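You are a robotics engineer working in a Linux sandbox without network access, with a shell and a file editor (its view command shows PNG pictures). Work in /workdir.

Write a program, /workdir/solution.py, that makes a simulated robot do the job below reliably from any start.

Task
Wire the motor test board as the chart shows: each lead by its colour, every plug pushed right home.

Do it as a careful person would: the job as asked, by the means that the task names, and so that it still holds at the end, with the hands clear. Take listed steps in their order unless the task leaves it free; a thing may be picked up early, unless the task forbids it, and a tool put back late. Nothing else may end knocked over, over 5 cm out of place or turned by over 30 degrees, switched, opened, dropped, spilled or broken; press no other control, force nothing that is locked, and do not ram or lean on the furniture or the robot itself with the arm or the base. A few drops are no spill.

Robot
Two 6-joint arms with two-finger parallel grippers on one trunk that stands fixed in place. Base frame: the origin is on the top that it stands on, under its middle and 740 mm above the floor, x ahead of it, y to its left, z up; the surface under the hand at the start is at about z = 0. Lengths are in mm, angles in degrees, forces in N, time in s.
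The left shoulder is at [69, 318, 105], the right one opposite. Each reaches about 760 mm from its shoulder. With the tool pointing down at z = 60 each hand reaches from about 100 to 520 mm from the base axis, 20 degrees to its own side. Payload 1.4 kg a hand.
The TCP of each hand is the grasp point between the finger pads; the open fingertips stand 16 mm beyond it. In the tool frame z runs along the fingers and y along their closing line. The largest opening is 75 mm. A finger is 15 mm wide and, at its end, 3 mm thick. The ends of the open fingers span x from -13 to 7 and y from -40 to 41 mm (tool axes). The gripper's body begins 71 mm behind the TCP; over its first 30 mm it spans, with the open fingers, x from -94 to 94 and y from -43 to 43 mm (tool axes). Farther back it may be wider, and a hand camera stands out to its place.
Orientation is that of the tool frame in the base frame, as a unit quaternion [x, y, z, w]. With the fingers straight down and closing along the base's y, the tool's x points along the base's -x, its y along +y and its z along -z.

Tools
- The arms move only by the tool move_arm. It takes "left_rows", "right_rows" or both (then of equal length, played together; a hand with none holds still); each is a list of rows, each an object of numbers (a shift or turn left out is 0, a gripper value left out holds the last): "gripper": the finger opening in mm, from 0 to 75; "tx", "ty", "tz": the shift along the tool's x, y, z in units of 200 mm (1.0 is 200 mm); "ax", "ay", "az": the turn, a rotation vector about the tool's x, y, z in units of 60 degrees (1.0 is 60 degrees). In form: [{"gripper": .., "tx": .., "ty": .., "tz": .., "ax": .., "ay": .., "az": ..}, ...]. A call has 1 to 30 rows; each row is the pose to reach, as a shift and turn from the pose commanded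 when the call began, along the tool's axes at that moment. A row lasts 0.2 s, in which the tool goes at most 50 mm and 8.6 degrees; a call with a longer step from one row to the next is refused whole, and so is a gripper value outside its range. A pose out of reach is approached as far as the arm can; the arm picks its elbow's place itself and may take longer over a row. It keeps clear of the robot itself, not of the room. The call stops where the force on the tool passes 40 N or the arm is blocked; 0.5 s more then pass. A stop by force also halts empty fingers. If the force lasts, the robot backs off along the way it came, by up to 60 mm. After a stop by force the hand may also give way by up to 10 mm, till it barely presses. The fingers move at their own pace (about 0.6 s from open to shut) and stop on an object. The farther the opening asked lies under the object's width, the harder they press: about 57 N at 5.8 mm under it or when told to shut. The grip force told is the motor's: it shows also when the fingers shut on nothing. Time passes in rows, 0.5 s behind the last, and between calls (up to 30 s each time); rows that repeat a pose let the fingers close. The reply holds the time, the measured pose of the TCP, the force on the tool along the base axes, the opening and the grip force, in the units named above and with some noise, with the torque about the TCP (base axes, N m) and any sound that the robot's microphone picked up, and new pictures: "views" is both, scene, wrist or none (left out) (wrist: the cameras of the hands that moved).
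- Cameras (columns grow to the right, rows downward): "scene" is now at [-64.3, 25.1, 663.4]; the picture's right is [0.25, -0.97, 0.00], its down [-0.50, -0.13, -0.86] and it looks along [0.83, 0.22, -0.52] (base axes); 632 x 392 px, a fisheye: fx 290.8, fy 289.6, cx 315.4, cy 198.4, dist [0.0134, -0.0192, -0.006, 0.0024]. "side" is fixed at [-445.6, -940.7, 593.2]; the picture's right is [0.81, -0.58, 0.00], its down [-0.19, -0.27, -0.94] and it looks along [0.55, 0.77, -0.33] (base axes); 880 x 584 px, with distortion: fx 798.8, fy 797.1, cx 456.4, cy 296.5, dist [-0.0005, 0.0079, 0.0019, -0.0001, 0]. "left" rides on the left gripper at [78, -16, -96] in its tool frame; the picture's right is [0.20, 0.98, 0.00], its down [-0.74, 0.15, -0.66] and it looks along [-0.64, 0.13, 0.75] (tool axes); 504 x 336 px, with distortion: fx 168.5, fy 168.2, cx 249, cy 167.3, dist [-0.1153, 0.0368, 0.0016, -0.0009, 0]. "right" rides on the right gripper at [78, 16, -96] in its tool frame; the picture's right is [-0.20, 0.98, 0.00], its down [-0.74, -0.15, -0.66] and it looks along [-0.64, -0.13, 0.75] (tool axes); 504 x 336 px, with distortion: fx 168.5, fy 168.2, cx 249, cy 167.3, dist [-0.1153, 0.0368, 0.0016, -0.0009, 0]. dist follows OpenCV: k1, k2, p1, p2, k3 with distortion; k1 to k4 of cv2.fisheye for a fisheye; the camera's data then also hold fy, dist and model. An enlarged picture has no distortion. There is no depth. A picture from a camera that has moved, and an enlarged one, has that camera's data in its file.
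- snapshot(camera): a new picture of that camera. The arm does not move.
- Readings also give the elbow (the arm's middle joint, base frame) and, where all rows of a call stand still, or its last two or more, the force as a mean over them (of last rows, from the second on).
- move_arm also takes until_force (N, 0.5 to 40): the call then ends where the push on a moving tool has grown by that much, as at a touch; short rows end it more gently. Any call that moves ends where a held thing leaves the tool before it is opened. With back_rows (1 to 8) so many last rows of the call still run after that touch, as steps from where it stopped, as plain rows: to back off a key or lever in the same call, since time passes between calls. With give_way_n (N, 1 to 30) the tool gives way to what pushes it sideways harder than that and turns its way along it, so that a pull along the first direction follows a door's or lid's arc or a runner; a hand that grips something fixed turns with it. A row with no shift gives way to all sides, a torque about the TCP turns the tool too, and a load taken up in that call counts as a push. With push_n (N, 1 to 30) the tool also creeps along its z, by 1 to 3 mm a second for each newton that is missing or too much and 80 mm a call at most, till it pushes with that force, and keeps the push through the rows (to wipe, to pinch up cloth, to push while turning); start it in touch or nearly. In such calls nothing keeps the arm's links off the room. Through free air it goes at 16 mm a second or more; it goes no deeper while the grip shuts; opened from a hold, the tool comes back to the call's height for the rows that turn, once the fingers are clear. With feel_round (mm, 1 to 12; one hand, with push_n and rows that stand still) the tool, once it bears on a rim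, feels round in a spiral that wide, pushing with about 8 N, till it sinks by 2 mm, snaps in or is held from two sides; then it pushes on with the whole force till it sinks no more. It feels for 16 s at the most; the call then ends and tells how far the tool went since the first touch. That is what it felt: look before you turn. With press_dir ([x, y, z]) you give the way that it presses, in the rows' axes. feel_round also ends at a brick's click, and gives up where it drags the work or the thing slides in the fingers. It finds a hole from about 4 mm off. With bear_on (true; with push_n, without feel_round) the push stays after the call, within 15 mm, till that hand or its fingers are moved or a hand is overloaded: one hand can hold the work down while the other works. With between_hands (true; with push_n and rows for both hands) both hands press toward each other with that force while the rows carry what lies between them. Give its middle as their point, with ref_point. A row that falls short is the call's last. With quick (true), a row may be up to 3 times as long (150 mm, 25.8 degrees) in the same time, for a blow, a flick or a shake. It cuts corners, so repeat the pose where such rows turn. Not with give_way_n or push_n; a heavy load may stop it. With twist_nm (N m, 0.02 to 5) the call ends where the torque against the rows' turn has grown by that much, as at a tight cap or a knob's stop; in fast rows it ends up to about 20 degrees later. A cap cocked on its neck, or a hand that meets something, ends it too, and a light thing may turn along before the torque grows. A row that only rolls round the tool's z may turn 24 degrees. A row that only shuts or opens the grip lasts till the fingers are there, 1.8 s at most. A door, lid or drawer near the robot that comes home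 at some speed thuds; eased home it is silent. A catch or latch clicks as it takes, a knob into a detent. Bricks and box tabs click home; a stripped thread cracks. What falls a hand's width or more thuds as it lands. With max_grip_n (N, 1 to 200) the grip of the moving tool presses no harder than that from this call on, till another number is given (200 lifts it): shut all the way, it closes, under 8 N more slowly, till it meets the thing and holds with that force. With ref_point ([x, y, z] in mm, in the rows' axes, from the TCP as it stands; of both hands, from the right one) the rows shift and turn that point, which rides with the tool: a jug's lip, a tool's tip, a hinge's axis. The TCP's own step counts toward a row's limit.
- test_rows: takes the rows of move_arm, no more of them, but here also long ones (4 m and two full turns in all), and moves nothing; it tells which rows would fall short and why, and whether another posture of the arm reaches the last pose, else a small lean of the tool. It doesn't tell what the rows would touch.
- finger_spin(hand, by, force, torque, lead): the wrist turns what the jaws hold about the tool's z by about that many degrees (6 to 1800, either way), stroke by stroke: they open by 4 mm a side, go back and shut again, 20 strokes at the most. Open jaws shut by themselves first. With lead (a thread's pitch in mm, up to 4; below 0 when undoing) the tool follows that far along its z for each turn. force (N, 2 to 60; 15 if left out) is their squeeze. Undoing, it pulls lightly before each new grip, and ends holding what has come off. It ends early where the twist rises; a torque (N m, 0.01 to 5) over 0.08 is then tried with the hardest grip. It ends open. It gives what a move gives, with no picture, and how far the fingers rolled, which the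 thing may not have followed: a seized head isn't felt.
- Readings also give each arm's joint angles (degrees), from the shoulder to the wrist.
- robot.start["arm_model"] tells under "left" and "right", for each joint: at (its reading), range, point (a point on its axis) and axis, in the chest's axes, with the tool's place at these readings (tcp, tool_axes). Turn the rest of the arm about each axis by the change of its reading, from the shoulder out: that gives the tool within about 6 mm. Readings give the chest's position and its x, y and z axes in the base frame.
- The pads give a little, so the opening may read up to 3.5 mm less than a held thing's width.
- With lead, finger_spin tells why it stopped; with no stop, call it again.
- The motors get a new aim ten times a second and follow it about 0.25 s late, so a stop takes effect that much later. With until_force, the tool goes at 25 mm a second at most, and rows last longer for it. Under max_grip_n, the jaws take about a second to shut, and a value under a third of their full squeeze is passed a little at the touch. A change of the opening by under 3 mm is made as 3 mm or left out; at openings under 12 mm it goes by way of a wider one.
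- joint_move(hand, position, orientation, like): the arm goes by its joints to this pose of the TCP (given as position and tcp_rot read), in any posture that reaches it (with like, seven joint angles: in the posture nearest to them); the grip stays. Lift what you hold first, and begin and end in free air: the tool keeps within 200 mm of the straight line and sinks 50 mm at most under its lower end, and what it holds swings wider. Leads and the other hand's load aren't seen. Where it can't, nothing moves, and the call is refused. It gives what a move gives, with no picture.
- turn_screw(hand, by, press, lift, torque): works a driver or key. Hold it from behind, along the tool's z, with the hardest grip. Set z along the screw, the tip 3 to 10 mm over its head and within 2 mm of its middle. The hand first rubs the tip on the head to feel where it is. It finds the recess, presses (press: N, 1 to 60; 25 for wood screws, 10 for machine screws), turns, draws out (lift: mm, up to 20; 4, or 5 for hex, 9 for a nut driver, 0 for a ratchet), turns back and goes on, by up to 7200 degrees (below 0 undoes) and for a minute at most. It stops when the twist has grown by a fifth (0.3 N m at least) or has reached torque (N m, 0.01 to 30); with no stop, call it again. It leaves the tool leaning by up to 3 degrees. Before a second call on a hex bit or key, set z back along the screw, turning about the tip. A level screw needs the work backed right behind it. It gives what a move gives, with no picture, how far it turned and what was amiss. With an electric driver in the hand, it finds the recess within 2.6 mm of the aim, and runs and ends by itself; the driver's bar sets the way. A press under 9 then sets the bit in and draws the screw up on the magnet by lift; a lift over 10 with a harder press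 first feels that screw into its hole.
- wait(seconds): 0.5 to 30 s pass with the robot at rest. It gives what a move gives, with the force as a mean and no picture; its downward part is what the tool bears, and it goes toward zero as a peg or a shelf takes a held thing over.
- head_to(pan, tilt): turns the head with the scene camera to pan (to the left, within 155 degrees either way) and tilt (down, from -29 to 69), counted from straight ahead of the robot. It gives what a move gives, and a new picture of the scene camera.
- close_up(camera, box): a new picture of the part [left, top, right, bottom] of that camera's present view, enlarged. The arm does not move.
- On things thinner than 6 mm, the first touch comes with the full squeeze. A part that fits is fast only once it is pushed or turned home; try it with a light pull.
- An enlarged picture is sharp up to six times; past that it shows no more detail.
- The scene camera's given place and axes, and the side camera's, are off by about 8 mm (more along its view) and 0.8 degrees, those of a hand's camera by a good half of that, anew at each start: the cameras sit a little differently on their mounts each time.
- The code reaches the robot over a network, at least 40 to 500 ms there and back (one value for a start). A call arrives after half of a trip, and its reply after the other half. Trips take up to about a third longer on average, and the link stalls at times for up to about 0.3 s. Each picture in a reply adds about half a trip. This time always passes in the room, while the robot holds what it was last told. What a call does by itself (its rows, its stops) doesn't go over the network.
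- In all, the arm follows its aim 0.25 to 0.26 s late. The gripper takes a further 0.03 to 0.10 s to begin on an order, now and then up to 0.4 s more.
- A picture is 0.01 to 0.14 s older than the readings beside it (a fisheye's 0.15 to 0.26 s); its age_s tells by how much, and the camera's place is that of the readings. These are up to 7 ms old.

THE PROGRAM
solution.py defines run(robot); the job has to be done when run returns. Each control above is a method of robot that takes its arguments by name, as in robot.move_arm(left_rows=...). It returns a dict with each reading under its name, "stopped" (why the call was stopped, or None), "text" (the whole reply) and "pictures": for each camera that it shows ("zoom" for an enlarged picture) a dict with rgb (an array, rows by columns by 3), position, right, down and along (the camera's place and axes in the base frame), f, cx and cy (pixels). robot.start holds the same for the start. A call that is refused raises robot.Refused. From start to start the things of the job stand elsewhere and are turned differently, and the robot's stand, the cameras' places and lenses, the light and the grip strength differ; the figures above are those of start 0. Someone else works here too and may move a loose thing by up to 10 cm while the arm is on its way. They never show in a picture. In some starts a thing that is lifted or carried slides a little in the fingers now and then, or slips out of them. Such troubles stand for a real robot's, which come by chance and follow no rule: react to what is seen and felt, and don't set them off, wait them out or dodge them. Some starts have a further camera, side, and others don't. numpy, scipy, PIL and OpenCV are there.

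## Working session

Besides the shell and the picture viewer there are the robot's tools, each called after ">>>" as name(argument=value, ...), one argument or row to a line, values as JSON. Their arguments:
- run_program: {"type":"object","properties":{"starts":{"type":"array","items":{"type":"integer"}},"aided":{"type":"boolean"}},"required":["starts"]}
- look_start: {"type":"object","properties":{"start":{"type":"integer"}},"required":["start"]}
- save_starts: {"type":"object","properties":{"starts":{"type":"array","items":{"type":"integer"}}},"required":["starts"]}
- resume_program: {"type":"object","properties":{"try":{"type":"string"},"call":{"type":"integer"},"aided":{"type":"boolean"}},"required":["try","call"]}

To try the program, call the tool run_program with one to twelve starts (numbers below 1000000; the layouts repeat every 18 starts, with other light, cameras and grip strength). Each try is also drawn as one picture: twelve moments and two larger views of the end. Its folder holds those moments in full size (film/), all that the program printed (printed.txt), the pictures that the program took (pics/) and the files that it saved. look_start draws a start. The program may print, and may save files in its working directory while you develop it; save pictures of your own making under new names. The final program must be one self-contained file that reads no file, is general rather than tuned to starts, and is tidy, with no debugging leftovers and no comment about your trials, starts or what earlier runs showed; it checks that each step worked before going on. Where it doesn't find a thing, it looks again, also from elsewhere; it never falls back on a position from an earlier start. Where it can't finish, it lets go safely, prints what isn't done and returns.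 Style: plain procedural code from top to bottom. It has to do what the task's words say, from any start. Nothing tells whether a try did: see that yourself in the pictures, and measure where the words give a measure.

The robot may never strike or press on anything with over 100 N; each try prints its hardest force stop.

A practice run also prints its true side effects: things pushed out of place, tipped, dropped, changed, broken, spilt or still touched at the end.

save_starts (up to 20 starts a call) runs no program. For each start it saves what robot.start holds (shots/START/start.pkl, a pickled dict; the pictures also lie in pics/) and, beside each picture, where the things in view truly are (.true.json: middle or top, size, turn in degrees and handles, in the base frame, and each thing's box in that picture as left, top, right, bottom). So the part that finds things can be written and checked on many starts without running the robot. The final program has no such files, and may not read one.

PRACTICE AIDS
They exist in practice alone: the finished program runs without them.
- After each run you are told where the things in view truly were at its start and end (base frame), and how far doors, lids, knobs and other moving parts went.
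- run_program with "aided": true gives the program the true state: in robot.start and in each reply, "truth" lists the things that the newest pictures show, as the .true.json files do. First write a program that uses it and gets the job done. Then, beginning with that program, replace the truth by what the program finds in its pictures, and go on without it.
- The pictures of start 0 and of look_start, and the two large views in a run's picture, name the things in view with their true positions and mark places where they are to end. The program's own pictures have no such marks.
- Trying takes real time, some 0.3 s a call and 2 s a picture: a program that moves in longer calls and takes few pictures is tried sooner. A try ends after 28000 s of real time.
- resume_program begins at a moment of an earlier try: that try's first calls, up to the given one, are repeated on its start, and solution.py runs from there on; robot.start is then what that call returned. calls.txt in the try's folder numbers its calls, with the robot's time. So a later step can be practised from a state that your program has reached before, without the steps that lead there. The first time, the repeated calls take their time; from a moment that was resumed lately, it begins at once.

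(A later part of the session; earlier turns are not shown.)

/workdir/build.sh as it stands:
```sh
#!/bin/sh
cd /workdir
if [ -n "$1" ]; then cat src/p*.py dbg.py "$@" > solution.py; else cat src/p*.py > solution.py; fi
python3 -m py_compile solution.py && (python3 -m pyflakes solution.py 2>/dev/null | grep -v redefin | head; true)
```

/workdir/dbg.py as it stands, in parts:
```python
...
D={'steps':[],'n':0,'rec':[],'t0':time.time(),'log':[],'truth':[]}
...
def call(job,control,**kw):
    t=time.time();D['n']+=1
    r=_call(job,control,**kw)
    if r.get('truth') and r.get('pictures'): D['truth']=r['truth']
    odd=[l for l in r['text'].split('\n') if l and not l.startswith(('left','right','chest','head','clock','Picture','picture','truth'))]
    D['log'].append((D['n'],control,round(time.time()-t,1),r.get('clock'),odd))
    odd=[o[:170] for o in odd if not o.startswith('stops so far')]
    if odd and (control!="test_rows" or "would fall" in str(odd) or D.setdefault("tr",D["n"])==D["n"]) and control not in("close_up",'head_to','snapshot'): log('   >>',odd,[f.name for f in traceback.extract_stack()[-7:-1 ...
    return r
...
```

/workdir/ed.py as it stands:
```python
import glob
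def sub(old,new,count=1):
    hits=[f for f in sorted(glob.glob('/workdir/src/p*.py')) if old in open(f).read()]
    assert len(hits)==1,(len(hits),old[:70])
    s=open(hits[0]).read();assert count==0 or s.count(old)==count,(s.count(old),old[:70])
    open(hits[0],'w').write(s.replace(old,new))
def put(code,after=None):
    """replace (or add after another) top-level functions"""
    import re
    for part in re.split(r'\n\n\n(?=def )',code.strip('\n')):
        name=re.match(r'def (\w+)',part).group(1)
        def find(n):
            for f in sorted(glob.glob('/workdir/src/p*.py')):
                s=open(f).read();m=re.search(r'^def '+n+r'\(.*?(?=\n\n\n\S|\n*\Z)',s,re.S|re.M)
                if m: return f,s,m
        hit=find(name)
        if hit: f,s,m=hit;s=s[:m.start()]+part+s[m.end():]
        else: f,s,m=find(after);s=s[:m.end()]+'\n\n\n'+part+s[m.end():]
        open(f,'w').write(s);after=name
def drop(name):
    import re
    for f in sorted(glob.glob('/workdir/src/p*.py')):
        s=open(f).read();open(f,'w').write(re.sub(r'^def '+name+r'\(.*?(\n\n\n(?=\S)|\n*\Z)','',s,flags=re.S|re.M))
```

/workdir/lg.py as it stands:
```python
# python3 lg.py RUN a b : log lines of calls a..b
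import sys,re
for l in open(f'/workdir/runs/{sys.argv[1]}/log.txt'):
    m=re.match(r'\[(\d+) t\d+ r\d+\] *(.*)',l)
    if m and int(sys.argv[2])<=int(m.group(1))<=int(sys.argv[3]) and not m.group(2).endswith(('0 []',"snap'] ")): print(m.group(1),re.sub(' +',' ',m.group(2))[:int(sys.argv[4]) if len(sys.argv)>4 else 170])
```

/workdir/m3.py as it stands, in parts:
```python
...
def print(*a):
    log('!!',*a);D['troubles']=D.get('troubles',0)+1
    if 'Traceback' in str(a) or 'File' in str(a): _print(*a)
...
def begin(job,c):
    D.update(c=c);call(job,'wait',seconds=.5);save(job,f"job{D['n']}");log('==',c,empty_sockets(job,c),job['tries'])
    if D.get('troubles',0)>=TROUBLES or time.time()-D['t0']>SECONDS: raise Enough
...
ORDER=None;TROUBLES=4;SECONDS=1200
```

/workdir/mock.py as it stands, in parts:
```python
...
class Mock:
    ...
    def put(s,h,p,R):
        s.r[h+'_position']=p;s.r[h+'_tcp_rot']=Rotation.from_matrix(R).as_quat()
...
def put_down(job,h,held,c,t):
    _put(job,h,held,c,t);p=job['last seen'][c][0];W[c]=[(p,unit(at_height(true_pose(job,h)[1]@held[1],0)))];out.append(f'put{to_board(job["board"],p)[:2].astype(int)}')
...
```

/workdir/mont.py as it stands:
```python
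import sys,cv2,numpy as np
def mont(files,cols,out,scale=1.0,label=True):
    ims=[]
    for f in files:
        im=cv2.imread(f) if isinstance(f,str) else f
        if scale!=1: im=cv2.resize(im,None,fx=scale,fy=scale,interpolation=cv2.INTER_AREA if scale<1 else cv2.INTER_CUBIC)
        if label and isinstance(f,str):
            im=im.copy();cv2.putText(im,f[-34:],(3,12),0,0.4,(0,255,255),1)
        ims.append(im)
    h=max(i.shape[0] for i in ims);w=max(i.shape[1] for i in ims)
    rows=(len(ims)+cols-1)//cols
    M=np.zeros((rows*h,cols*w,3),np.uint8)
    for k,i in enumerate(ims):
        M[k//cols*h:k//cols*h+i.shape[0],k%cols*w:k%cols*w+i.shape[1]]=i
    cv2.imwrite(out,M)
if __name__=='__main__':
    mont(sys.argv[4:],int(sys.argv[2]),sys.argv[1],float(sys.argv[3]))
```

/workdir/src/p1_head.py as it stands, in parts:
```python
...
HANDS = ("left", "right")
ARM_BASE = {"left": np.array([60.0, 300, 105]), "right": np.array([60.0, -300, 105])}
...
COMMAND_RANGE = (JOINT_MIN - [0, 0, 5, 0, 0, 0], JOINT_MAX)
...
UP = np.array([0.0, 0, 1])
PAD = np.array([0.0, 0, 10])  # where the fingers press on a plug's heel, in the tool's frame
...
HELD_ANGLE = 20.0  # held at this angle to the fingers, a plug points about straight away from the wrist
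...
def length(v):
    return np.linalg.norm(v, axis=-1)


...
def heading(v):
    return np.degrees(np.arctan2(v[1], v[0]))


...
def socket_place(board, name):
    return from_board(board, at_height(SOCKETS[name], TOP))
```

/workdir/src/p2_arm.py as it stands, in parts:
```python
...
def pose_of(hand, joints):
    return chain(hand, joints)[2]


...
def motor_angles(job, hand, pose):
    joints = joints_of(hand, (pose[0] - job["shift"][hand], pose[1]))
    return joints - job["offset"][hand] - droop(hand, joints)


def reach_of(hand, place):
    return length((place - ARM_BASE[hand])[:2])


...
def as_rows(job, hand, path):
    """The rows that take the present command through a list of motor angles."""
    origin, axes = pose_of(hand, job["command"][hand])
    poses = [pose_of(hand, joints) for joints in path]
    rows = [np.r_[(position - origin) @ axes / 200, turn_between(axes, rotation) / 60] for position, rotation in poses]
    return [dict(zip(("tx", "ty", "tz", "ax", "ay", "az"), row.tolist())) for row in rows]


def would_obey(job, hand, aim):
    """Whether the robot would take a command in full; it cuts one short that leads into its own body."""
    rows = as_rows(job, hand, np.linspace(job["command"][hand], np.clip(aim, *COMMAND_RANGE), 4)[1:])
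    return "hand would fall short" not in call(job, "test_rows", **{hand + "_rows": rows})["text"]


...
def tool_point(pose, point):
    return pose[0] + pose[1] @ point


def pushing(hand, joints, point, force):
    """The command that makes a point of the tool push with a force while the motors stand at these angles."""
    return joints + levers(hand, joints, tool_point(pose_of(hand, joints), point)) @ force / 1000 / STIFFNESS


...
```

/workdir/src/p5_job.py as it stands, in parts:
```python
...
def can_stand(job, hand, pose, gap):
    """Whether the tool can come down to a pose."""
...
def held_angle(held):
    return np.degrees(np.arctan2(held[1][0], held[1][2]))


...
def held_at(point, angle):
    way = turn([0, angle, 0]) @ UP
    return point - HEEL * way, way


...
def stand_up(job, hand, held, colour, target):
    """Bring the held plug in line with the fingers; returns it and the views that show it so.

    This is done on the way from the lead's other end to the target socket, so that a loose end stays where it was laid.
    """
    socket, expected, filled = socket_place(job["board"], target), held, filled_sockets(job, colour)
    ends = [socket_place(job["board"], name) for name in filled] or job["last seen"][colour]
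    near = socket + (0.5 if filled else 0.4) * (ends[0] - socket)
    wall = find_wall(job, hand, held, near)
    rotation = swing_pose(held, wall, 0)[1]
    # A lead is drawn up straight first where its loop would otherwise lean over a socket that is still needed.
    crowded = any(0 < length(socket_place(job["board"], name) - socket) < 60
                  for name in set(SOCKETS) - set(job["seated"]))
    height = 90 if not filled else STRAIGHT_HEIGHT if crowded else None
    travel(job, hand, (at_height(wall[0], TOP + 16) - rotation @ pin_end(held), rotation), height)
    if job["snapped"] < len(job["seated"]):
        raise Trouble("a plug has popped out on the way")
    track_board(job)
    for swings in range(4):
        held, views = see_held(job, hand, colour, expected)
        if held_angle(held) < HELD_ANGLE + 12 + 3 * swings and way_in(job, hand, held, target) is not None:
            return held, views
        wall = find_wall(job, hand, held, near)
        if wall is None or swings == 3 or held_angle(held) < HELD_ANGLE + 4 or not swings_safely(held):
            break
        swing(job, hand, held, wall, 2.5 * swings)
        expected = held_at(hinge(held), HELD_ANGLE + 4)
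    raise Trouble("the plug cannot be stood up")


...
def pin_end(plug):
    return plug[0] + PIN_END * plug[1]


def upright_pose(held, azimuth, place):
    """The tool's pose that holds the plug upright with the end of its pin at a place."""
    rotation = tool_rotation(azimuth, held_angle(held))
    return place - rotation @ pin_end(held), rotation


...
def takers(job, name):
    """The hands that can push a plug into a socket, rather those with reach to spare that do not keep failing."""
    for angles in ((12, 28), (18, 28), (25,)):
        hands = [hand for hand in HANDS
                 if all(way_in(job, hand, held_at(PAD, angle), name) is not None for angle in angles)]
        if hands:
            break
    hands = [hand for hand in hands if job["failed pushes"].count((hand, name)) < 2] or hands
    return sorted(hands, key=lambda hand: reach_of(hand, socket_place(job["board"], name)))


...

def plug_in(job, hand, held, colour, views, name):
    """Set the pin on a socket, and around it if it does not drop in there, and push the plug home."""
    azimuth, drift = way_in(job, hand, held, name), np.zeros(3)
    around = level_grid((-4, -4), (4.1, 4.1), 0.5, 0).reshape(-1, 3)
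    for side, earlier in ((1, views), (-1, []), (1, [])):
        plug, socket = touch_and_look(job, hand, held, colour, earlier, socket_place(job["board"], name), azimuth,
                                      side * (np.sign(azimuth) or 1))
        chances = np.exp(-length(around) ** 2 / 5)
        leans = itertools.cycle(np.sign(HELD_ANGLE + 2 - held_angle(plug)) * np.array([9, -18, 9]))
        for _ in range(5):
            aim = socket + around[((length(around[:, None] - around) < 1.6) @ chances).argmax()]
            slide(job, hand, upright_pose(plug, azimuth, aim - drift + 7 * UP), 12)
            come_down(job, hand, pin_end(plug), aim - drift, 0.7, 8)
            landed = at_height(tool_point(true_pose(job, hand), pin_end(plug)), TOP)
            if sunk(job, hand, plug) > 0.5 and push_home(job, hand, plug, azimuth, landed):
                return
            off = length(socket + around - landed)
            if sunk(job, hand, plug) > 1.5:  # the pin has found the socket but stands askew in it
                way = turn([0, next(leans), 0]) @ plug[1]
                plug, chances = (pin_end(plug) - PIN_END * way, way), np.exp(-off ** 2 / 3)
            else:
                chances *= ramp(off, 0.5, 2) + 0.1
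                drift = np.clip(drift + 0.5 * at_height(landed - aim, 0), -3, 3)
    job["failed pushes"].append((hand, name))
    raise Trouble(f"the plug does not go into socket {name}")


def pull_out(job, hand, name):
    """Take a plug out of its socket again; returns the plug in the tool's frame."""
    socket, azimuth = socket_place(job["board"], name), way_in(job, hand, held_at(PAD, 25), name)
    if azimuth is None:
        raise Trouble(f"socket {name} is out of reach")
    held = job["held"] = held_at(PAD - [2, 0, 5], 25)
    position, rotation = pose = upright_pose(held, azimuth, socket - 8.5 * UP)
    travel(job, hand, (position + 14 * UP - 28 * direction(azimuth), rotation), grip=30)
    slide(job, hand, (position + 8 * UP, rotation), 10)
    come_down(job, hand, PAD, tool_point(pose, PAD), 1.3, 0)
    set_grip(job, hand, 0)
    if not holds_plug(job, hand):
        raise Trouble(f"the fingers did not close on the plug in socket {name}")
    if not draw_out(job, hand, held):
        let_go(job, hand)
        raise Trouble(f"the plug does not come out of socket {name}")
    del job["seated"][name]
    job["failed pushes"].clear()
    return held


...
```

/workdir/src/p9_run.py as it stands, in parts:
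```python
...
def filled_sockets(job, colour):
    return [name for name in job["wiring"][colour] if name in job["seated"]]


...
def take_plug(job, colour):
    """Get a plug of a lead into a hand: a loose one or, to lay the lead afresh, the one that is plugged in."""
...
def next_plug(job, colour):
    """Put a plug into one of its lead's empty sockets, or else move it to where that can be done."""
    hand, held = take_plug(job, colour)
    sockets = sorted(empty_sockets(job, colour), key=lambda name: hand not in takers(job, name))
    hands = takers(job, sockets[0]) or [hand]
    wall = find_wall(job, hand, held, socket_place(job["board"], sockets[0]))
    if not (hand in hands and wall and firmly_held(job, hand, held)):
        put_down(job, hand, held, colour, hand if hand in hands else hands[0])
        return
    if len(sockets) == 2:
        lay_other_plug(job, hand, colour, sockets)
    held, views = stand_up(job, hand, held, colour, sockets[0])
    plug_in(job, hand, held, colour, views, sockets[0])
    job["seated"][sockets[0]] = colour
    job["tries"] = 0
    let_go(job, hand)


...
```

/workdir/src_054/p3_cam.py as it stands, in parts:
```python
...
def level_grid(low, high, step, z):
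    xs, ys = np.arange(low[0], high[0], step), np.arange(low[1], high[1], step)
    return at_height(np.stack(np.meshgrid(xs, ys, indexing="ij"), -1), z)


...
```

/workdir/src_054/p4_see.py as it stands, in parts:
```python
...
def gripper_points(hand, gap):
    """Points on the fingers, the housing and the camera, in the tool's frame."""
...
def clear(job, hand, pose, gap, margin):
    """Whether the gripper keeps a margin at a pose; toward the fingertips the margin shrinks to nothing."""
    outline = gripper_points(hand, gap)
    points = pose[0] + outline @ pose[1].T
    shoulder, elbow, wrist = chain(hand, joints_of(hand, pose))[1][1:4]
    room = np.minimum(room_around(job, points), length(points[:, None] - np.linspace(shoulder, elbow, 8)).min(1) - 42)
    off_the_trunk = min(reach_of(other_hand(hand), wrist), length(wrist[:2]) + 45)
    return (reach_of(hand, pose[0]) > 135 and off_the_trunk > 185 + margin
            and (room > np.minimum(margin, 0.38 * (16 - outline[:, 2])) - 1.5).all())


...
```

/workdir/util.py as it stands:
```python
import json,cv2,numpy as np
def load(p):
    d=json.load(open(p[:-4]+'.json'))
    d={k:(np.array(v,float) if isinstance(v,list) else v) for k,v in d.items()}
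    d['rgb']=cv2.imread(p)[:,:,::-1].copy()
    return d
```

```bash
cd /workdir && cat > m14.py <<'E'
def main(job):
    import re
    out={};h='left';job.update(offset=dict.fromkeys(HANDS,np.zeros(6)),shift=dict.fromkeys(HANDS,np.zeros(3)))
    R=np.arange(196,79,-4)
    for angle in(12,20,28):
        held=held_at(PAD,angle)
        for az in range(-130,131,10):
            for f in(None,0,17):
                J=[motor_angles(job,h,upright_pose(held,az,np.array([60+r,300.,42 if f is None else 21]))) for r in R]
                J=[pushing(h,j,pin_end(held),-(f or 0)*UP) for j in J]
                try: t=job['robot'].test_rows(left_rows=as_rows(job,h,J))['text']
                except Exception as e: t=str(e)
                out[angle,az,f]=t
    pickle.dump(out,open('probe.pkl','wb'))
E
./build.sh m3.py m14.py; cat > t22.py <<'E'
from off import *
for d in sorted(glob.glob('runs/04[5-9]*')+glob.glob('runs/05*')):
    fs=sorted(glob.glob(d+'/job*.pkl'),key=lambda f:int(f.split('job')[1][:-4]))
    if not fs or int(fs[0].split('job')[1][:-4])>110: continue
    job,n=pickle.load(open(fs[0],'rb'));lay=int(d.split('start')[1])%18;held=held_at(PAD,20);o=[]
    for name in('BATTERY','FUSE IN'):
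        s=socket_place(job['board'],name);az=heading(s-ARM_BASE['left'])+60
        o+=[round(reach_of('left',s)),round(reach_of('left',tool_point(pose_of('left',motor_angles(job,'left',upright_pose(held,az,s))),pin_end(held))))]
    if min(o)<170: print(d,lay,o,job['shift']['left'],job['offset']['left'])
E
python3 t22.py
```

```text
runs/045_start1 1 [160, 148, 220, 210] [ 3.   2.3 -0.1] [ 0.4 -0.7 -0.5 -1.   2.   3.3]
runs/045_start13 13 [169, 170, 147, 146] [-6.5 -3.4  6.1] [ 0.2 -0.4  0.6 -2.8  2.5 -3.4]
runs/046_start1 1 [161, 148, 221, 211] [ 2.5  2.5 -0.7] [ 0.4 -0.6 -0.6 -1.1  2.   3.3]
runs/046_start13 13 [169, 170, 147, 146] [-6.3 -3.5  4.8] [-0.  -0.5  0.4 -2.6  2.6 -3.5]
runs/047_start11 11 [156, 158, 164, 165] [-2.7  0.4  0.1] [-0.3 -0.9  0.1 -0.7 -1.6 -0.3]
runs/047_start5 5 [140, 137, 182, 177] [-7.7 -0.5 -1.3] [-0.1 -0.6 -0.7 -2.1 -0.4 -1.3]
runs/050_start29 11 [160, 157, 166, 165] [0.7 3.1 0.1] [-0.4 -1.   0.  -0.7 -1.7 -0.1]
runs/050_start30 12 [152, 159, 234, 241] [ 0.9 -0.2 -4.1] [-0.3 -0.4 -0.7  1.9 -1.5  0.4]
runs/051_start37 1 [160, 149, 222, 209] [ 0.7 -3.5 -3. ] [-0.  -0.3 -1.2 -0.7  2.2  2.7]
runs/053_start41 5 [144, 136, 186, 177] [-5.4 -0.4 -0.4] [ 0.4 -0.2 -1.  -2.2 -0.4 -0.9]
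runs/053_start49 13 [163, 168, 143, 146] [-10.   -4.    1.8] [ 0.8 -0.8 -0.1 -1.9  2.6 -3.7]
runs/054_start47 11 [160, 157, 167, 165] [ 1.3  2.2 -0.9] [-0.4 -0.6 -0.3 -0.6 -1.5 -0.3]
runs/054_start59 5 [139, 139, 182, 177] [-8.2 -5.2 -0.3] [-0.8 -0.9 -0.2 -2.3 -0.5 -2.2]
```

>>> run_program(
  starts=[0],
  aided=true,
)

```text
start 0: the program crashed; ended at 0 s after 0 calls; force stops 0; side effects: none; picture: runs/056_start0/film.png
truly, at the start (base frame, mm): red lead middle [134.0, 759.0, 3.0]; red plug middle [107.0, 679.0, 6.0], turned -5.0 degrees; red plug middle [149.0, 676.0, 6.0], turned 176.0 degrees; black lead middle [316.0, 774.0, 3.0]; black plug middle [285.0, 695.0, 6.0], turned -7.0 degrees; black plug middle [327.0, 690.0, 6.0], turned 174.0 degrees; blue lead middle [493.0, 672.0, 3.0]; blue plug middle [467.0, 592.0, 6.0], turned -4.0 degrees; blue plug middle [509.0, 589.0, 6.0], turned 177.0 degrees; yellow lead middle [424.0, 684.0, 3.0]; yellow plug middle [394.0, 605.0, 6.0], turned -8.0 degrees; yellow plug middle [435.0, 600.0, 6.0], turned 174.0 degrees; green lead middle [449.0, -236.0, 3.0]; green plug middle [414.0, -159.0, 6.0], turned -170.0 degrees; green plug middle [455.0, -152.0, 6.0], turned 10.0 degrees; white lead middle [531.0, -347.0, 3.0]
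truly, at the end (base frame, mm): red lead middle [134.0, 759.0, 3.0]; red plug middle [107.0, 679.0, 6.0], turned -5.0 degrees; red plug middle [149.0, 676.0, 6.0], turned 176.0 degrees; black lead middle [316.0, 774.0, 3.0]; black plug middle [285.0, 695.0, 6.0], turned -7.0 degrees; black plug middle [327.0, 690.0, 6.0], turned 174.0 degrees; blue lead middle [493.0, 672.0, 3.0]; blue plug middle [467.0, 592.0, 6.0], turned -4.0 degrees; blue plug middle [509.0, 589.0, 6.0], turned 177.0 degrees; yellow lead middle [424.0, 684.0, 3.0]; yellow plug middle [394.0, 605.0, 6.0], turned -8.0 degrees; yellow plug middle [435.0, 600.0, 6.0], turned 174.0 degrees; green lead middle [449.0, -236.0, 3.0]; green plug middle [414.0, -159.0, 6.0], turned -170.0 degrees; green plug middle [455.0, -152.0, 6.0], turned 10.0 degrees; white lead middle [531.0, -347.0, 3.0]
Traceback (most recent call last):
  File "solution.py", line 2057, in run
    try: main(job)
         ~~~~^^^^^
  File "solution.py", line 2140, in main
    J=[pushing(h,j,pin_end(held),-(f or 0)*UP) for j in J]
       ~~~~~~~^^^^^^^^^^^^^^^^^^^^^^^^^^^^^^^^
  File "solution.py", line 2069, in g
    if after: after(r,*a,**k)
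              ~~~~~^^^^^^^^^^
  File "solution.py", line 2111, in <lambda>
    hook('pushing',lambda r,h,j,p,f:D['steps'].append(f"{TOP-tool_point(true_pose(D['job'],h),p)[2]:.1f}/{D['job']['reply'][h+'_ft_force'][2]:.0f}"))
                                                                                  ~^^^^^^^
KeyError: 'job'

During handling of the above exception, another exception occurred:

Traceback (most recent call last):
  File "solution.py", line 2058, in run
    except Exception: print(traceback.format_exc()[-300:])
                      ~~~~~^^^^^^^^^^^^^^^^^^^^^^^^^^^^^^^
  File "solution.py", line 2078, in print
    log('!!',*a);D['troubles']=D.get('troubles',0)+1
    ~~~^^^^^^^^^
  File "solution.py", line 2075, in log
    def log(*a): _print(f"[{D['n']} t{D['job']['reply']['clock']:.0f} r{time.time()-D['t0']:.0f}]",*a,file=D['f'],flush=True)
                                      ~^^^^^^^
KeyError: 'job'
```

```bash
cd /workdir && ./build.sh m14.py
```

```text
(no output)
```

>>> run_program(
  starts=[0],
  aided=true,
)

```text
start 0: the program ran to its end; ended at 26 s after 243 calls; force stops 0; side effects: none; picture: runs/057_start0/film.png
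truly, at the start (base frame, mm): red lead middle [134.0, 759.0, 3.0]; red plug middle [107.0, 679.0, 6.0], turned -5.0 degrees; red plug middle [149.0, 676.0, 6.0], turned 176.0 degrees; black lead middle [316.0, 774.0, 3.0]; black plug middle [285.0, 695.0, 6.0], turned -7.0 degrees; black plug middle [327.0, 690.0, 6.0], turned 174.0 degrees; blue lead middle [493.0, 672.0, 3.0]; blue plug middle [467.0, 592.0, 6.0], turned -4.0 degrees; blue plug middle [509.0, 589.0, 6.0], turned 177.0 degrees; yellow lead middle [424.0, 684.0, 3.0]; yellow plug middle [394.0, 605.0, 6.0], turned -8.0 degrees; yellow plug middle [435.0, 600.0, 6.0], turned 174.0 degrees; green lead middle [449.0, -236.0, 3.0]; green plug middle [414.0, -159.0, 6.0], turned -170.0 degrees; green plug middle [455.0, -152.0, 6.0], turned 10.0 degrees; white lead middle [531.0, -347.0, 3.0]
truly, at the end (base frame, mm): red lead middle [134.0, 759.0, 3.0]; red plug middle [107.0, 679.0, 6.0], turned -5.0 degrees; red plug middle [149.0, 676.0, 6.0], turned 176.0 degrees; black lead middle [316.0, 774.0, 3.0]; black plug middle [285.0, 695.0, 6.0], turned -7.0 degrees; black plug middle [327.0, 690.0, 6.0], turned 174.0 degrees; blue lead middle [493.0, 672.0, 3.0]; blue plug middle [467.0, 592.0, 6.0], turned -4.0 degrees; blue plug middle [509.0, 589.0, 6.0], turned 177.0 degrees; yellow lead middle [424.0, 684.0, 3.0]; yellow plug middle [394.0, 605.0, 6.0], turned -8.0 degrees; yellow plug middle [435.0, 600.0, 6.0], turned 174.0 degrees; green lead middle [449.0, -236.0, 3.0]; green plug middle [414.0, -159.0, 6.0], turned -170.0 degrees; green plug middle [455.0, -152.0, 6.0], turned 10.0 degrees; white lead middle [531.0, -347.0, 3.0]
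```

```bash
cd /workdir && ./build.sh && cat > t23.py <<'E'
from off import *
import re
P=pickle.load(open(sorted(glob.glob('runs/05*_start0/probe.pkl'))[-1],'rb'));h='left';R=np.arange(196,79,-4)
job0,_=pickle.load(open('runs/053_start41/job75.pkl','rb'))
job=dict(job0,board=np.array([900.,0,0]),heaps=np.zeros((200,400)),walls=[],chart=None,shift=dict.fromkeys(HANDS,np.zeros(3)),offset=dict.fromkeys(HANDS,np.zeros(6)))
for a in(12,20,28):
    o=[];held=held_at(PAD,a)
    for az in range(-100,101,20):
        v=[]
        for f in(None,0,17):
            m=re.search(r'short: row (\d+)',P[a,az,f]);v.append(R[int(m[1])-1]+4 if m else 0)
        def ok(r):
            pose=upright_pose(held,az,np.array([60+r,300.,21]));p,Q=pose_of(h,pushing(h,motor_angles(job,h,pose),pin_end(held),-17*UP))
            return length((p+gripper_points(h,10)@Q.T-ARM_BASE[h])[:,:2]).min()>59 and can_stand(job,h,pose,26)
        mine=next((r+4 for r in R if not ok(r)),0)
        o.append(f"{az}:{v[0]}/{v[1]}/{v[2]}|{mine}")
    print(a,*o)
E
python3 t23.py
```

```text
12 -100:120/124/140|136 -80:120/128/144|140 -60:116/128/144|140 -40:100/116/136|156 -20:152/168/188|200 0:156/168/188|200 20:0/88/120|176 40:100/104/120|144 60:116/124/140|140 80:120/128/144|140 100:120/124/140|136
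20 -100:116/124/136|136 -80:124/132/144|140 -60:124/132/152|144 -40:108/116/152|160 -20:172/184/200|200 0:176/192/200|200 20:84/132/200|188 40:104/112/136|144 60:120/132/152|144 80:124/132/144|140 100:116/120/132|136
28 -100:140/140/140|200 -80:124/132/140|140 -60:128/140/160|144 -40:112/136/168|168 -20:192/200/200|200 0:200/200/200|200 20:92/200/200|200 40:108/124/200|160 60:124/136/160|144 80:124/132/140|140 100:144/144/144|200
```

```bash
cd /workdir && python3 - <<'E'
from ed import *
drop('way_in')
put('''def ways_in(job, hand, held, name):
    """The azimuths at which a hand has room to set its plug into a socket, the handiest first."""
    socket = socket_place(job["board"], name)
    outward = np.clip(heading(socket - ARM_BASE[hand]), -60, 60)
    job = dict(job, seated=set(job["seated"]) - {name})
    for azimuth in outward + np.array([0, 20, -20, 40, -40, 50, -50, 65, -65, 80, -80, 95, -95]):
        if can_stand(job, hand, upright_pose(held, azimuth, socket - 9 * UP), 26):
            yield azimuth


def way_in(job, hand, held, name):
    """An azimuth at which the robot will push a held plug into a socket firmly enough, or None."""
    for force, azimuth in itertools.product((20, 16, 12), ways_in(job, hand, held, name)):
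        home = motor_angles(job, hand, upright_pose(held, azimuth, socket_place(job["board"], name) - 9 * UP))
        if would_obey(job, hand, pushing(hand, home, pin_end(held), -force * UP)):
            return azimuth
    return None
''','upright_pose')
sub('''                 if all(way_in(job, hand, held_at(PAD, angle), name) is not None for angle in angles)]''','''                 if all(list(ways_in(job, hand, held_at(PAD, angle), name)) for angle in angles)]''')
sub('''    rows = as_rows(job, hand, np.linspace(job["command"][hand], np.clip(aim, *COMMAND_RANGE), 4)[1:])
''','''    rows = as_rows(job, hand, [np.clip(aim, *COMMAND_RANGE)])
''')
sub('reach_of(hand, pose[0]) > 135','reach_of(hand, pose[0]) > 128')
E
grep -n "^def ways_in" -B8 -A22 src/p5_job.py | head -50
cat > m12.py <<'E'
# a forced turned put-down for red
_np,_rp=next_plug,resting_places
def resting_places(job,c): return [p for p in _rp(job,c) if not D.get('bend') or p[1]>44]
def next_plug(job,c):
    if c=='red' and filled_sockets(job,c) and 'bend' not in D:
        begin(job,c);hand,held=take_plug(job,c);D['bend']=1
        try: put_down(job,hand,held,c,hand)
        finally: D['bend']=0
    else: _np(job,c)
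TROUBLES=8;SECONDS=1300;ORDER=['black','red']
E
export OMP_NUM_THREADS=1; awk 'length>120' src/*.py; ./build.sh m3.py m12.py && time python3 mock.py 053_start41 2>&1 | tail -20
```

```text
319-
320-
321-def upright_pose(held, azimuth, place):
322-    """The tool's pose that holds the plug upright with the end of its pin at a place."""
323-    rotation = tool_rotation(azimuth, held_angle(held))
324-    return place - rotation @ pin_end(held), rotation
325-
326-
327:def ways_in(job, hand, held, name):
328-    """The azimuths at which a hand has room to set its plug into a socket, the handiest first."""
329-    socket = socket_place(job["board"], name)
330-    outward = np.clip(heading(socket - ARM_BASE[hand]), -60, 60)
331-    job = dict(job, seated=set(job["seated"]) - {name})
332-    for azimuth in outward + np.array([0, 20, -20, 40, -40, 50, -50, 65, -65, 80, -80, 95, -95]):
333-        if can_stand(job, hand, upright_pose(held, azimuth, socket - 9 * UP), 26):
334-            yield azimuth
335-
336-
337-def way_in(job, hand, held, name):
338-    """An azimuth at which the robot will push a held plug into a socket firmly enough, or None."""
339-    for force, azimuth in itertools.product((20, 16, 12), ways_in(job, hand, held, name)):
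340-        home = motor_angles(job, hand, upright_pose(held, azimuth, socket_place(job["board"], name) - 9 * UP))
341-        if would_obey(job, hand, pushing(hand, home, pin_end(held), -force * UP)):
342-            return azimuth
343-    return None
344-
345-
346-def takers(job, name):
347-    """The hands that can push a plug into a socket, rather those with reach to spare that do not keep failing."""
348-    for angles in ((12, 28), (18, 28), (25,)):
349-        hands = [hand for hand in HANDS
053_start41 [280.6 238.    4.4] 12 1155 cpu 41 | yellow l112 put[ 99 320] l80 lay[ 37 165] w[ 39 104] l78 w[ 39 104] | green r80 put[ -99 -320] l80 lay[  18 -152] w[  39 -104] l79 w[  39 -104] | blue l91 lay[ 96 262] w[-11 104] l80 w[ 39 104] | white r80 put[ -99 -320] l80 lay[ -25 -164] w[  39 -104] l78 w[  39 -104] | black l98 put[ 99 320] l80 lay[-221  -96] w[ -90 -138] l77 w[ -11 -104] | red l91 lay[ 36 193] w[-70 140] l83 w[-70  60]
real	0m41.108s
user	0m40.836s
sys	0m0.494s
```

```bash
cd /workdir && python3 - <<'E'
from ed import *
sub('''    rows = as_rows(job, hand, [np.clip(aim, *COMMAND_RANGE)])
    return "hand would fall short" not in call(job, "test_rows", **{hand + "_rows": rows})["text"]
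''','''    rows = as_rows(job, hand, np.linspace(job["command"][hand], np.clip(aim, *COMMAND_RANGE), 7)[1:])
    short_rows = call(job, "test_rows", **{hand + "_rows": rows})["text"].partition("(")[0]
    return str(len(rows)) not in short_rows
''')
sub('''socket_place(job["board"], name), way_in(job, hand, held_at(PAD, 25), name)''','''socket_place(job["board"], name), next(ways_in(job, hand, held_at(PAD, 25), name), None)''')
sub('''        if held_angle(held) < HELD_ANGLE + 12 + 3 * swings and way_in(job, hand, held, target) is not None:
            return held, views
''','''        azimuth = way_in(job, hand, held, target) if held_angle(held) < HELD_ANGLE + 12 + 3 * swings else None
        if azimuth is not None:
            return held, views, azimuth
''')
sub('''returns it and the views that show it so.''','''returns it, the views that show it so, and its way in.''')
sub('''def plug_in(job, hand, held, colour, views, name):''','''def plug_in(job, hand, held, colour, views, name, azimuth):''')
sub('''    azimuth, drift = way_in(job, hand, held, name), np.zeros(3)
    around = level_grid((-4, -4), (4.1, 4.1), 0.5, 0).reshape(-1, 3)
''','''    around, drift = level_grid((-4, -4), (4.1, 4.1), 0.5, 0).reshape(-1, 3), np.zeros(3)
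''')
sub('''    held, views = stand_up(job, hand, held, colour, sockets[0])
    plug_in(job, hand, held, colour, views, sockets[0])''','''    held, views, azimuth = stand_up(job, hand, held, colour, sockets[0])
    plug_in(job, hand, held, colour, views, sockets[0], azimuth)''')
E
python3 - <<'E'
import pickle,re,collections,glob
P=pickle.load(open('/workdir/runs/057_start0/probe.pkl','rb'))
print(collections.Counter(re.sub(r'[\d, ]+$','',t.partition('(')[0]) for t in P.values()))
E
sed -i 's/or "would fall" in str(odd) or D.setdefault("tr",D\["n"\])==D\["n"\])/or "would fall" in str(odd) and "push" in [f.name for f in traceback.extract_stack()])/' dbg.py
export OMP_NUM_THREADS=1; awk 'length>120' src/*.py; ./build.sh m3.py m12.py && python3 mock.py 053_start41 2>&1 | tail -20 | cut -c1-200
```

```text
Counter({'left hand would fall short: row': 242, 'every row is in reach': 1})
053_start41 [280.6 238.    4.4] 12 1155 cpu 45 | yellow l112 put[ 99 320] l80 lay[ 37 165] w[ 39 104] l78 w[ 39 104] | green r80 put[ -99 -320] l80 lay[  18 -152] w[  39 -104] l79 w[  39 -104] | blue 
```

>>> run_program(
  starts=[59,47,49,37],
  aided=true,
)

```text
start 59: the program ran to its end; ended at 762 s after 549 calls; force stops 0; side effects: none; picture: runs/058_start59/film.png
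truly, at the start (base frame, mm): red lead middle [154.0, 804.0, 3.0]; red plug middle [145.0, 720.0, 6.0], turned 8.0 degrees; red plug middle [186.0, 727.0, 6.0], turned -171.0 degrees; black lead middle [438.0, 722.0, 3.0]; black plug middle [381.0, 660.0, 6.0], turned -29.0 degrees; black plug middle [417.0, 640.0, 6.0], turned 153.0 degrees; blue lead middle [299.0, 743.0, 3.0]; blue plug middle [289.0, 659.0, 6.0], turned 7.0 degrees; blue plug middle [330.0, 664.0, 6.0], turned -172.0 degrees; yellow lead middle [521.0, 681.0, 3.0]; yellow plug middle [471.0, 612.0, 6.0], turned -22.0 degrees; yellow plug middle [510.0, 597.0, 6.0], turned 159.0 degrees; green lead middle [389.0, -213.0, 3.0]; green plug middle [378.0, -129.0, 6.0], turned 173.0 degrees; green plug middle [419.0, -134.0, 6.0], turned -7.0 degrees; white lead middle [462.0, -288.0, 3.0]
truly, at the end (base frame, mm): red lead middle [189.0, 240.0, 67.0]; red plug middle [207.0, 194.0, 44.0], turned 81.0 degrees; red plug middle [195.0, 323.0, 44.0], turned -173.0 degrees; black lead middle [263.0, 176.0, 87.0]; black plug middle [275.0, 240.0, 44.0], turned 141.0 degrees; black plug middle [213.0, 127.0, 44.0], turned -167.0 degrees; blue lead middle [299.0, 743.0, 3.0]; blue plug middle [286.0, 658.0, 6.0], turned -175.0 degrees; blue plug middle [330.0, 664.0, 6.0], turned -172.0 degrees; yellow lead middle [521.0, 681.0, 3.0]; yellow plug middle [471.0, 612.0, 6.0], turned -22.0 degrees; yellow plug middle [510.0, 597.0, 6.0], turned 159.0 degrees; green lead middle [389.0, -213.0, 3.0]; green plug middle [378.0, -129.0, 6.0], turned 173.0 degrees; green plug middle [419.0, -134.0, 6.0], turned -7.0 degrees; white lead middle [462.0, -288.0, 3.0]
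4 seated 1 troubles 1218 s

start 47: the program ran to its end; ended at 597 s after 371 calls; force stops 0; side effects: none; picture: runs/058_start47/film.png
truly, at the start (base frame, mm): red lead middle [114.0, 802.0, 3.0]; red plug middle [90.0, 721.0, 6.0], turned -3.0 degrees; red plug middle [132.0, 720.0, 6.0], turned 178.0 degrees; black lead middle [305.0, 745.0, 3.0]; black plug middle [258.0, 675.0, 6.0], turned -20.0 degrees; black plug middle [298.0, 661.0, 6.0], turned 161.0 degrees; blue lead middle [391.0, 702.0, 3.0]; blue plug middle [355.0, 625.0, 6.0], turned -11.0 degrees; blue plug middle [396.0, 617.0, 6.0], turned 170.0 degrees; yellow lead middle [498.0, 742.0, 3.0]; yellow plug middle [455.0, 669.0, 6.0], turned -17.0 degrees; yellow plug middle [495.0, 658.0, 6.0], turned 164.0 degrees; green lead middle [378.0, -185.0, 3.0]; green plug middle [355.0, -103.0, 6.0], turned -178.0 degrees; green plug middle [397.0, -103.0, 6.0], turned 1.0 degrees; white lead middle [538.0, -276.0, 3.0]
truly, at the end (base frame, mm): red lead middle [194.0, 272.0, 66.0]; red plug middle [206.0, 226.0, 44.0], turned 81.0 degrees; red plug middle [207.0, 355.0, 45.0], turned -142.0 degrees; black lead middle [268.0, 223.0, 67.0]; black plug middle [206.0, 158.0, 44.0], turned 154.0 degrees; black plug middle [278.0, 265.0, 44.0], turned -167.0 degrees; blue lead middle [391.0, 702.0, 3.0]; blue plug middle [355.0, 625.0, 6.0], turned -11.0 degrees; blue plug middle [396.0, 617.0, 6.0], turned 170.0 degrees; yellow lead middle [498.0, 742.0, 3.0]; yellow plug middle [455.0, 669.0, 6.0], turned -17.0 degrees; yellow plug middle [495.0, 658.0, 6.0], turned 164.0 degrees; green lead middle [378.0, -185.0, 3.0]; green plug middle [355.0, -103.0, 6.0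], turned -178.0 degrees; green plug middle [397.0, -103.0, 6.0], turned 1.0 degrees; white lead middle [538.0, -276.0, 3.0]
4 seated 0 troubles 888 s

start 49: the program ran to its end; ended at 693 s after 523 calls; force stops 1, the hardest at 40 N; side effects: none; picture: runs/058_start49/film.png
truly, at the start (base frame, mm): red lead middle [156.0, 825.0, 3.0]; red plug middle [138.0, 743.0, 6.0], turned -178.0 degrees; red plug middle [178.0, 744.0, 6.0], turned -12.0 degrees; black lead middle [222.0, 787.0, 3.0]; black plug middle [244.0, 705.0, 6.0], turned 22.0 degrees; black plug middle [280.0, 725.0, 6.0], turned 26.0 degrees; blue lead middle [432.0, 708.0, 3.0]; blue plug middle [421.0, 625.0, 6.0], turned 6.0 degrees; blue plug middle [462.0, 629.0, 6.0], turned -173.0 degrees; yellow lead middle [556.0, 798.0, 3.0]; yellow plug middle [500.0, 735.0, 6.0], turned -27.0 degrees; yellow plug middle [537.0, 716.0, 6.0], turned 154.0 degrees; green lead middle [408.0, -209.0, 3.0]; green plug middle [368.0, -135.0, 6.0], turned -165.0 degrees; green plug middle [408.0, -125.0, 6.0], turned 14.0 degrees; white lead middle [519.0, -250.0, 3.0]
truly, at the end (base frame, mm): red lead middle [217.0, 337.0, 104.0]; red plug middle [201.0, 261.0, 44.0], turned -177.0 degrees; red plug middle [197.0, 390.0, 44.0], turned -128.0 degrees; black lead middle [251.0, 253.0, 57.0]; black plug middle [203.0, 193.0, 44.0], turned 81.0 degrees; black plug middle [272.0, 303.0, 44.0], turned 43.0 degrees; blue lead middle [432.0, 708.0, 3.0]; blue plug middle [421.0, 625.0, 6.0], turned 6.0 degrees; blue plug middle [462.0, 629.0, 6.0], turned -173.0 degrees; yellow lead middle [556.0, 798.0, 3.0]; yellow plug middle [500.0, 735.0, 6.0], turned -27.0 degrees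; yellow plug middle [537.0, 716.0, 6.0], turned 154.0 degrees; green lead middle [408.0, -209.0, 3.0]; green plug middle [368.0, -135.0, 6.0], turned -165.0 degrees; green plug middle [408.0, -125.0, 6.0], turned 14.0 degrees; white lead middle [519.0, -250.0, 3.0]
4 seated 3 troubles 1130 s

start 37: the program ran to its end; ended at 574 s after 383 calls; force stops 0; side effects: none; picture: runs/058_start37/film.png
truly, at the start (base frame, mm): red lead middle [21.0, 741.0, 3.0]; red plug middle [48.0, 661.0, 6.0], turned 32.0 degrees; red plug middle [83.0, 684.0, 6.0], turned -147.0 degrees; black lead middle [271.0, 739.0, 3.0]; black plug middle [241.0, 660.0, 6.0], turned -7.0 degrees; black plug middle [283.0, 655.0, 6.0], turned 175.0 degrees; blue lead middle [354.0, 688.0, 3.0]; blue plug middle [352.0, 603.0, 6.0], turned 12.0 degrees; blue plug middle [393.0, 613.0, 6.0], turned -167.0 degrees; yellow lead middle [489.0, 766.0, 3.0]; yellow plug middle [452.0, 690.0, 6.0], turned -13.0 degrees; yellow plug middle [493.0, 682.0, 6.0], turned 168.0 degrees; green lead middle [352.0, -252.0, 3.0]; green plug middle [336.0, -169.0, 6.0], turned 177.0 degrees; green plug middle [378.0, -172.0, 6.0], turned -4.0 degrees; white lead middle [612.0, -326.0, 3.0]
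truly, at the end (base frame, mm): red lead middle [239.0, 198.0, 70.0]; red plug middle [211.0, 276.0, 44.0], turned -154.0 degrees; red plug middle [214.0, 147.0, 44.0], turned -131.0 degrees; black lead middle [248.0, 157.0, 63.0]; black plug middle [285.0, 188.0, 44.0], turned 61.0 degrees; black plug middle [215.0, 79.0, 44.0], turned 125.0 degrees; blue lead middle [354.0, 688.0, 3.0]; blue plug middle [352.0, 603.0, 6.0], turned 12.0 degrees; blue plug middle [393.0, 613.0, 6.0], turned -167.0 degrees; yellow lead middle [489.0, 766.0, 3.0]; yellow plug middle [452.0, 690.0, 6.0], turned -13.0 degrees; yellow plug middle [493.0, 682.0, 6.0], turned 168.0 degrees; green lead middle [352.0, -252.0, 3.0]; green plug middle [336.0, -169.0, 6.0], turned 177.0 degrees; green plug middle [378.0, -172.0, 6.0], turned -4.0 degrees; white lead middle [612.0, -326.0, 3.0]
4 seated 0 troubles 887 s
```

```bash
cd /workdir && ./build.sh && python3 ev.py 058 | sed 's/<left hand would >/~/g'; for s in 59 49 47; do echo "# $s"; python3 lg.py 058_start$s 70 600 150 | grep "==\|touch\|push \|!!\|put down\|force on\|laid" | cut -c1-140; done
```

```text
# 058_start37
75:bla2 l92 sw t. OK | 150:bla1 l71 sw t. OK | 212:red2 l83 sw t. OK | 277:red1 l83 put | 316:red1 l58 sw t. OK
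# 058_start47
75:bla2 l92 sw t. OK | 156:bla1 l77 sw t. OK | 221:red2 l89 sw t. OK | 280:red1 l68 put | 304:red1 l82 sw t. OK
# 058_start49
75:bla2 l94 sw t. OK | 155:bla1 <the force on the> !stopped in row 1 (left | 175:bla1 l63 sw sw t..... !pin does not come to r put | 273:bla1 hov l82 !has slipped in fingers put | 310:bla1 l77 sw t. OK | 377:red2 l96 sw t. OK | 437:red1 l67 put | 459:red1 l65 sw t. OK
# 058_start59
77:bla2 l98 sw t. OK | 156:bla1 hov0 PULL t. OK | 217:bla1 hov PULL t. OK | 278:bla1 l72 sw t. OK | 337:red2 l97 sw <the held thing l> !stopped in row 1 (left | 390:red2 l79 sw t. OK | 450:red1 l69 put | 480:red1 l68 sw t. OK
# 59
77 == black ['FUSE OUT', 'POWER'] 1
107 laid [-222 -96 30]
133 touch az -49 hinge [-1.7 0.2 18.1] socket off [ 0.8 -0.3] 0.64
149 push True [ 0.2 -0.1 -9.2] 1 2.6/6 5.2/11 10.1/16 10.1/16 10.4/19
156 == black ['POWER'] 1
185 laid [37 -5 30]
196 touch az -29 hinge [-3.7 0.2 6. ] socket off [1.6 0.2] 0.63
210 push True [ 0.4 -0.3 -9.3] 1 2.4/3 5.2/14 10.1/16 12.4/20
217 == black ['POWER'] 1
244 laid [-144 -240 30]
259 touch az -29 hinge [-2.1 0.2 5.9] socket off [ 2.4 -0.4] 0.63
271 push True [-0.2 -0.5 -9.2] 1 2.6/5 5.0/10 11.6/15 12.4/20
278 == black ['POWER'] 1
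318 touch az -16 hinge [ 2.9 0.1 13.5] socket off [-0.2 0.5] 0.5
330 push True [ 0. -0.7 -9.2] 2 2.5/3 4.6/12 10.0/17 11.3/19
337 == red ['BATTERY', 'FUSE IN'] 1
356 laid [ 37 193 30]
383 !! red lead: stopped in row 1 (left hand): the held thing left the tool; the commanded pose is now the measured one
390 == red ['BATTERY', 'FUSE IN'] 2
405 laid [ 0 222 30]
430 touch az 74 hinge [-3.4 0.1 13.7] socket off [-0.1 -0.3] 0.8
443 push True [ 0.4 -0.3 -9.3] 3 1.8/1 5.4/12 11.0/13 11.3/19
450 == red ['FUSE IN'] 1
476 put down [-35 230 6]
480 == red ['FUSE IN'] 2
521 touch az -76 hinge [-2.9 0.2 11.9] socket off [ 0.7 -1.8] 0.59
536 push True [-0.2 -0.6 -9.7] 4 2.4/4 5.2/12 12.1/16 12.4/18
# 49
75 == black ['FUSE OUT', 'POWER'] 1
106 laid [-216 -150 30]
131 touch az -76 hinge [ 1.2 0.2 11.2] socket off [-0.8 1.6] 0.65
148 push True [-0.2 -0.8 -9.5] 1 2.8/3 5.5/12 11.1/12 11.8/19
155 == black ['POWER'] 1
167 >> ['stopped in row 1 (left hand): the force on the tool passed its limit at 40 N (the readings are from after the stop); the commanded 
168 !! black lead: stopped in row 1 (left hand): the force on the tool passed its limit at 40 N (the readings are from after the stop); the 
175 == black ['POWER'] 2
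232 touch az 2 hinge [-2.7 1. 13.6] socket off [-1.9 -1.5] 0.57
264 !! black lead: the pin does not come to rest beside its socket
269 put down [ -31 -247 6]
273 == black ['POWER'] 3
301 !! black lead: the plug has slipped in the fingers
306 put down [ -71 -253 6]
310 == black ['POWER'] 4
355 touch az 22 hinge [-1.4 0.5 13.2] socket off [-1.8 -1.1] 0.57
370 push True [ 0.5 1. -9.7] 2 2.4/4 6.0/9 12.0/14 12.6/19
377 == red ['BATTERY', 'FUSE IN'] 1
395 laid [-180 194 30]
417 touch az 75 hinge [-1. 0.5 13.2] socket off [-1.2 0.4] 0.79
430 push True [-0.1 1. -9.5] 3 2.0/1 6.1/12 11.6/13 11.9/19
437 == red ['FUSE IN'] 1
455 put down [-103 232 6]
459 == red ['FUSE IN'] 2
499 touch az 25 hinge [-4. 0.2 9. ] socket off [-1.6 0.2] 0.67
511 push True [ 0.3 -0.3 -9.8] 4 1.9/1 5.6/14 11.1/14 11.3/18
# 47
75 == black ['FUSE OUT', 'POWER'] 1
107 laid [-221 -124 30]
131 touch az -4 hinge [-3.9 0.6 13.9] socket off [2.2 1.1] 0.62
149 push True [-0.2 -0.1 -9.5] 1 2.6/4 5.3/13 10.5/17 12.6/19
156 == black ['POWER'] 1
200 touch az -9 hinge [ 1. 0.3 11.7] socket off [1. 1.] 0.49
214 push True [ 0.3 -0.4 -9.4] 2 2.7/4 5.4/12 10.2/16 11.6/21
221 == red ['BATTERY', 'FUSE IN'] 1
238 laid [-184 190 30]
261 touch az 60 hinge [-2.3 0.4 12.8] socket off [0.3 2.2] 0.81
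273 push True [ 0.2 -0. -9.6] 3 2.7/3 5.5/13 10.6/15 11.7/20
280 == red ['FUSE IN'] 1
300 put down [-145 215 6]
304 == red ['FUSE IN'] 2
346 touch az -76 hinge [-5.3 0.4 14.4] socket off [ 0.9 -1. ] 0.57
359 push True [ 0.4 0.1 -9.2] 4 2.0/2 5.0/12 11.5/12 11.8/19
```

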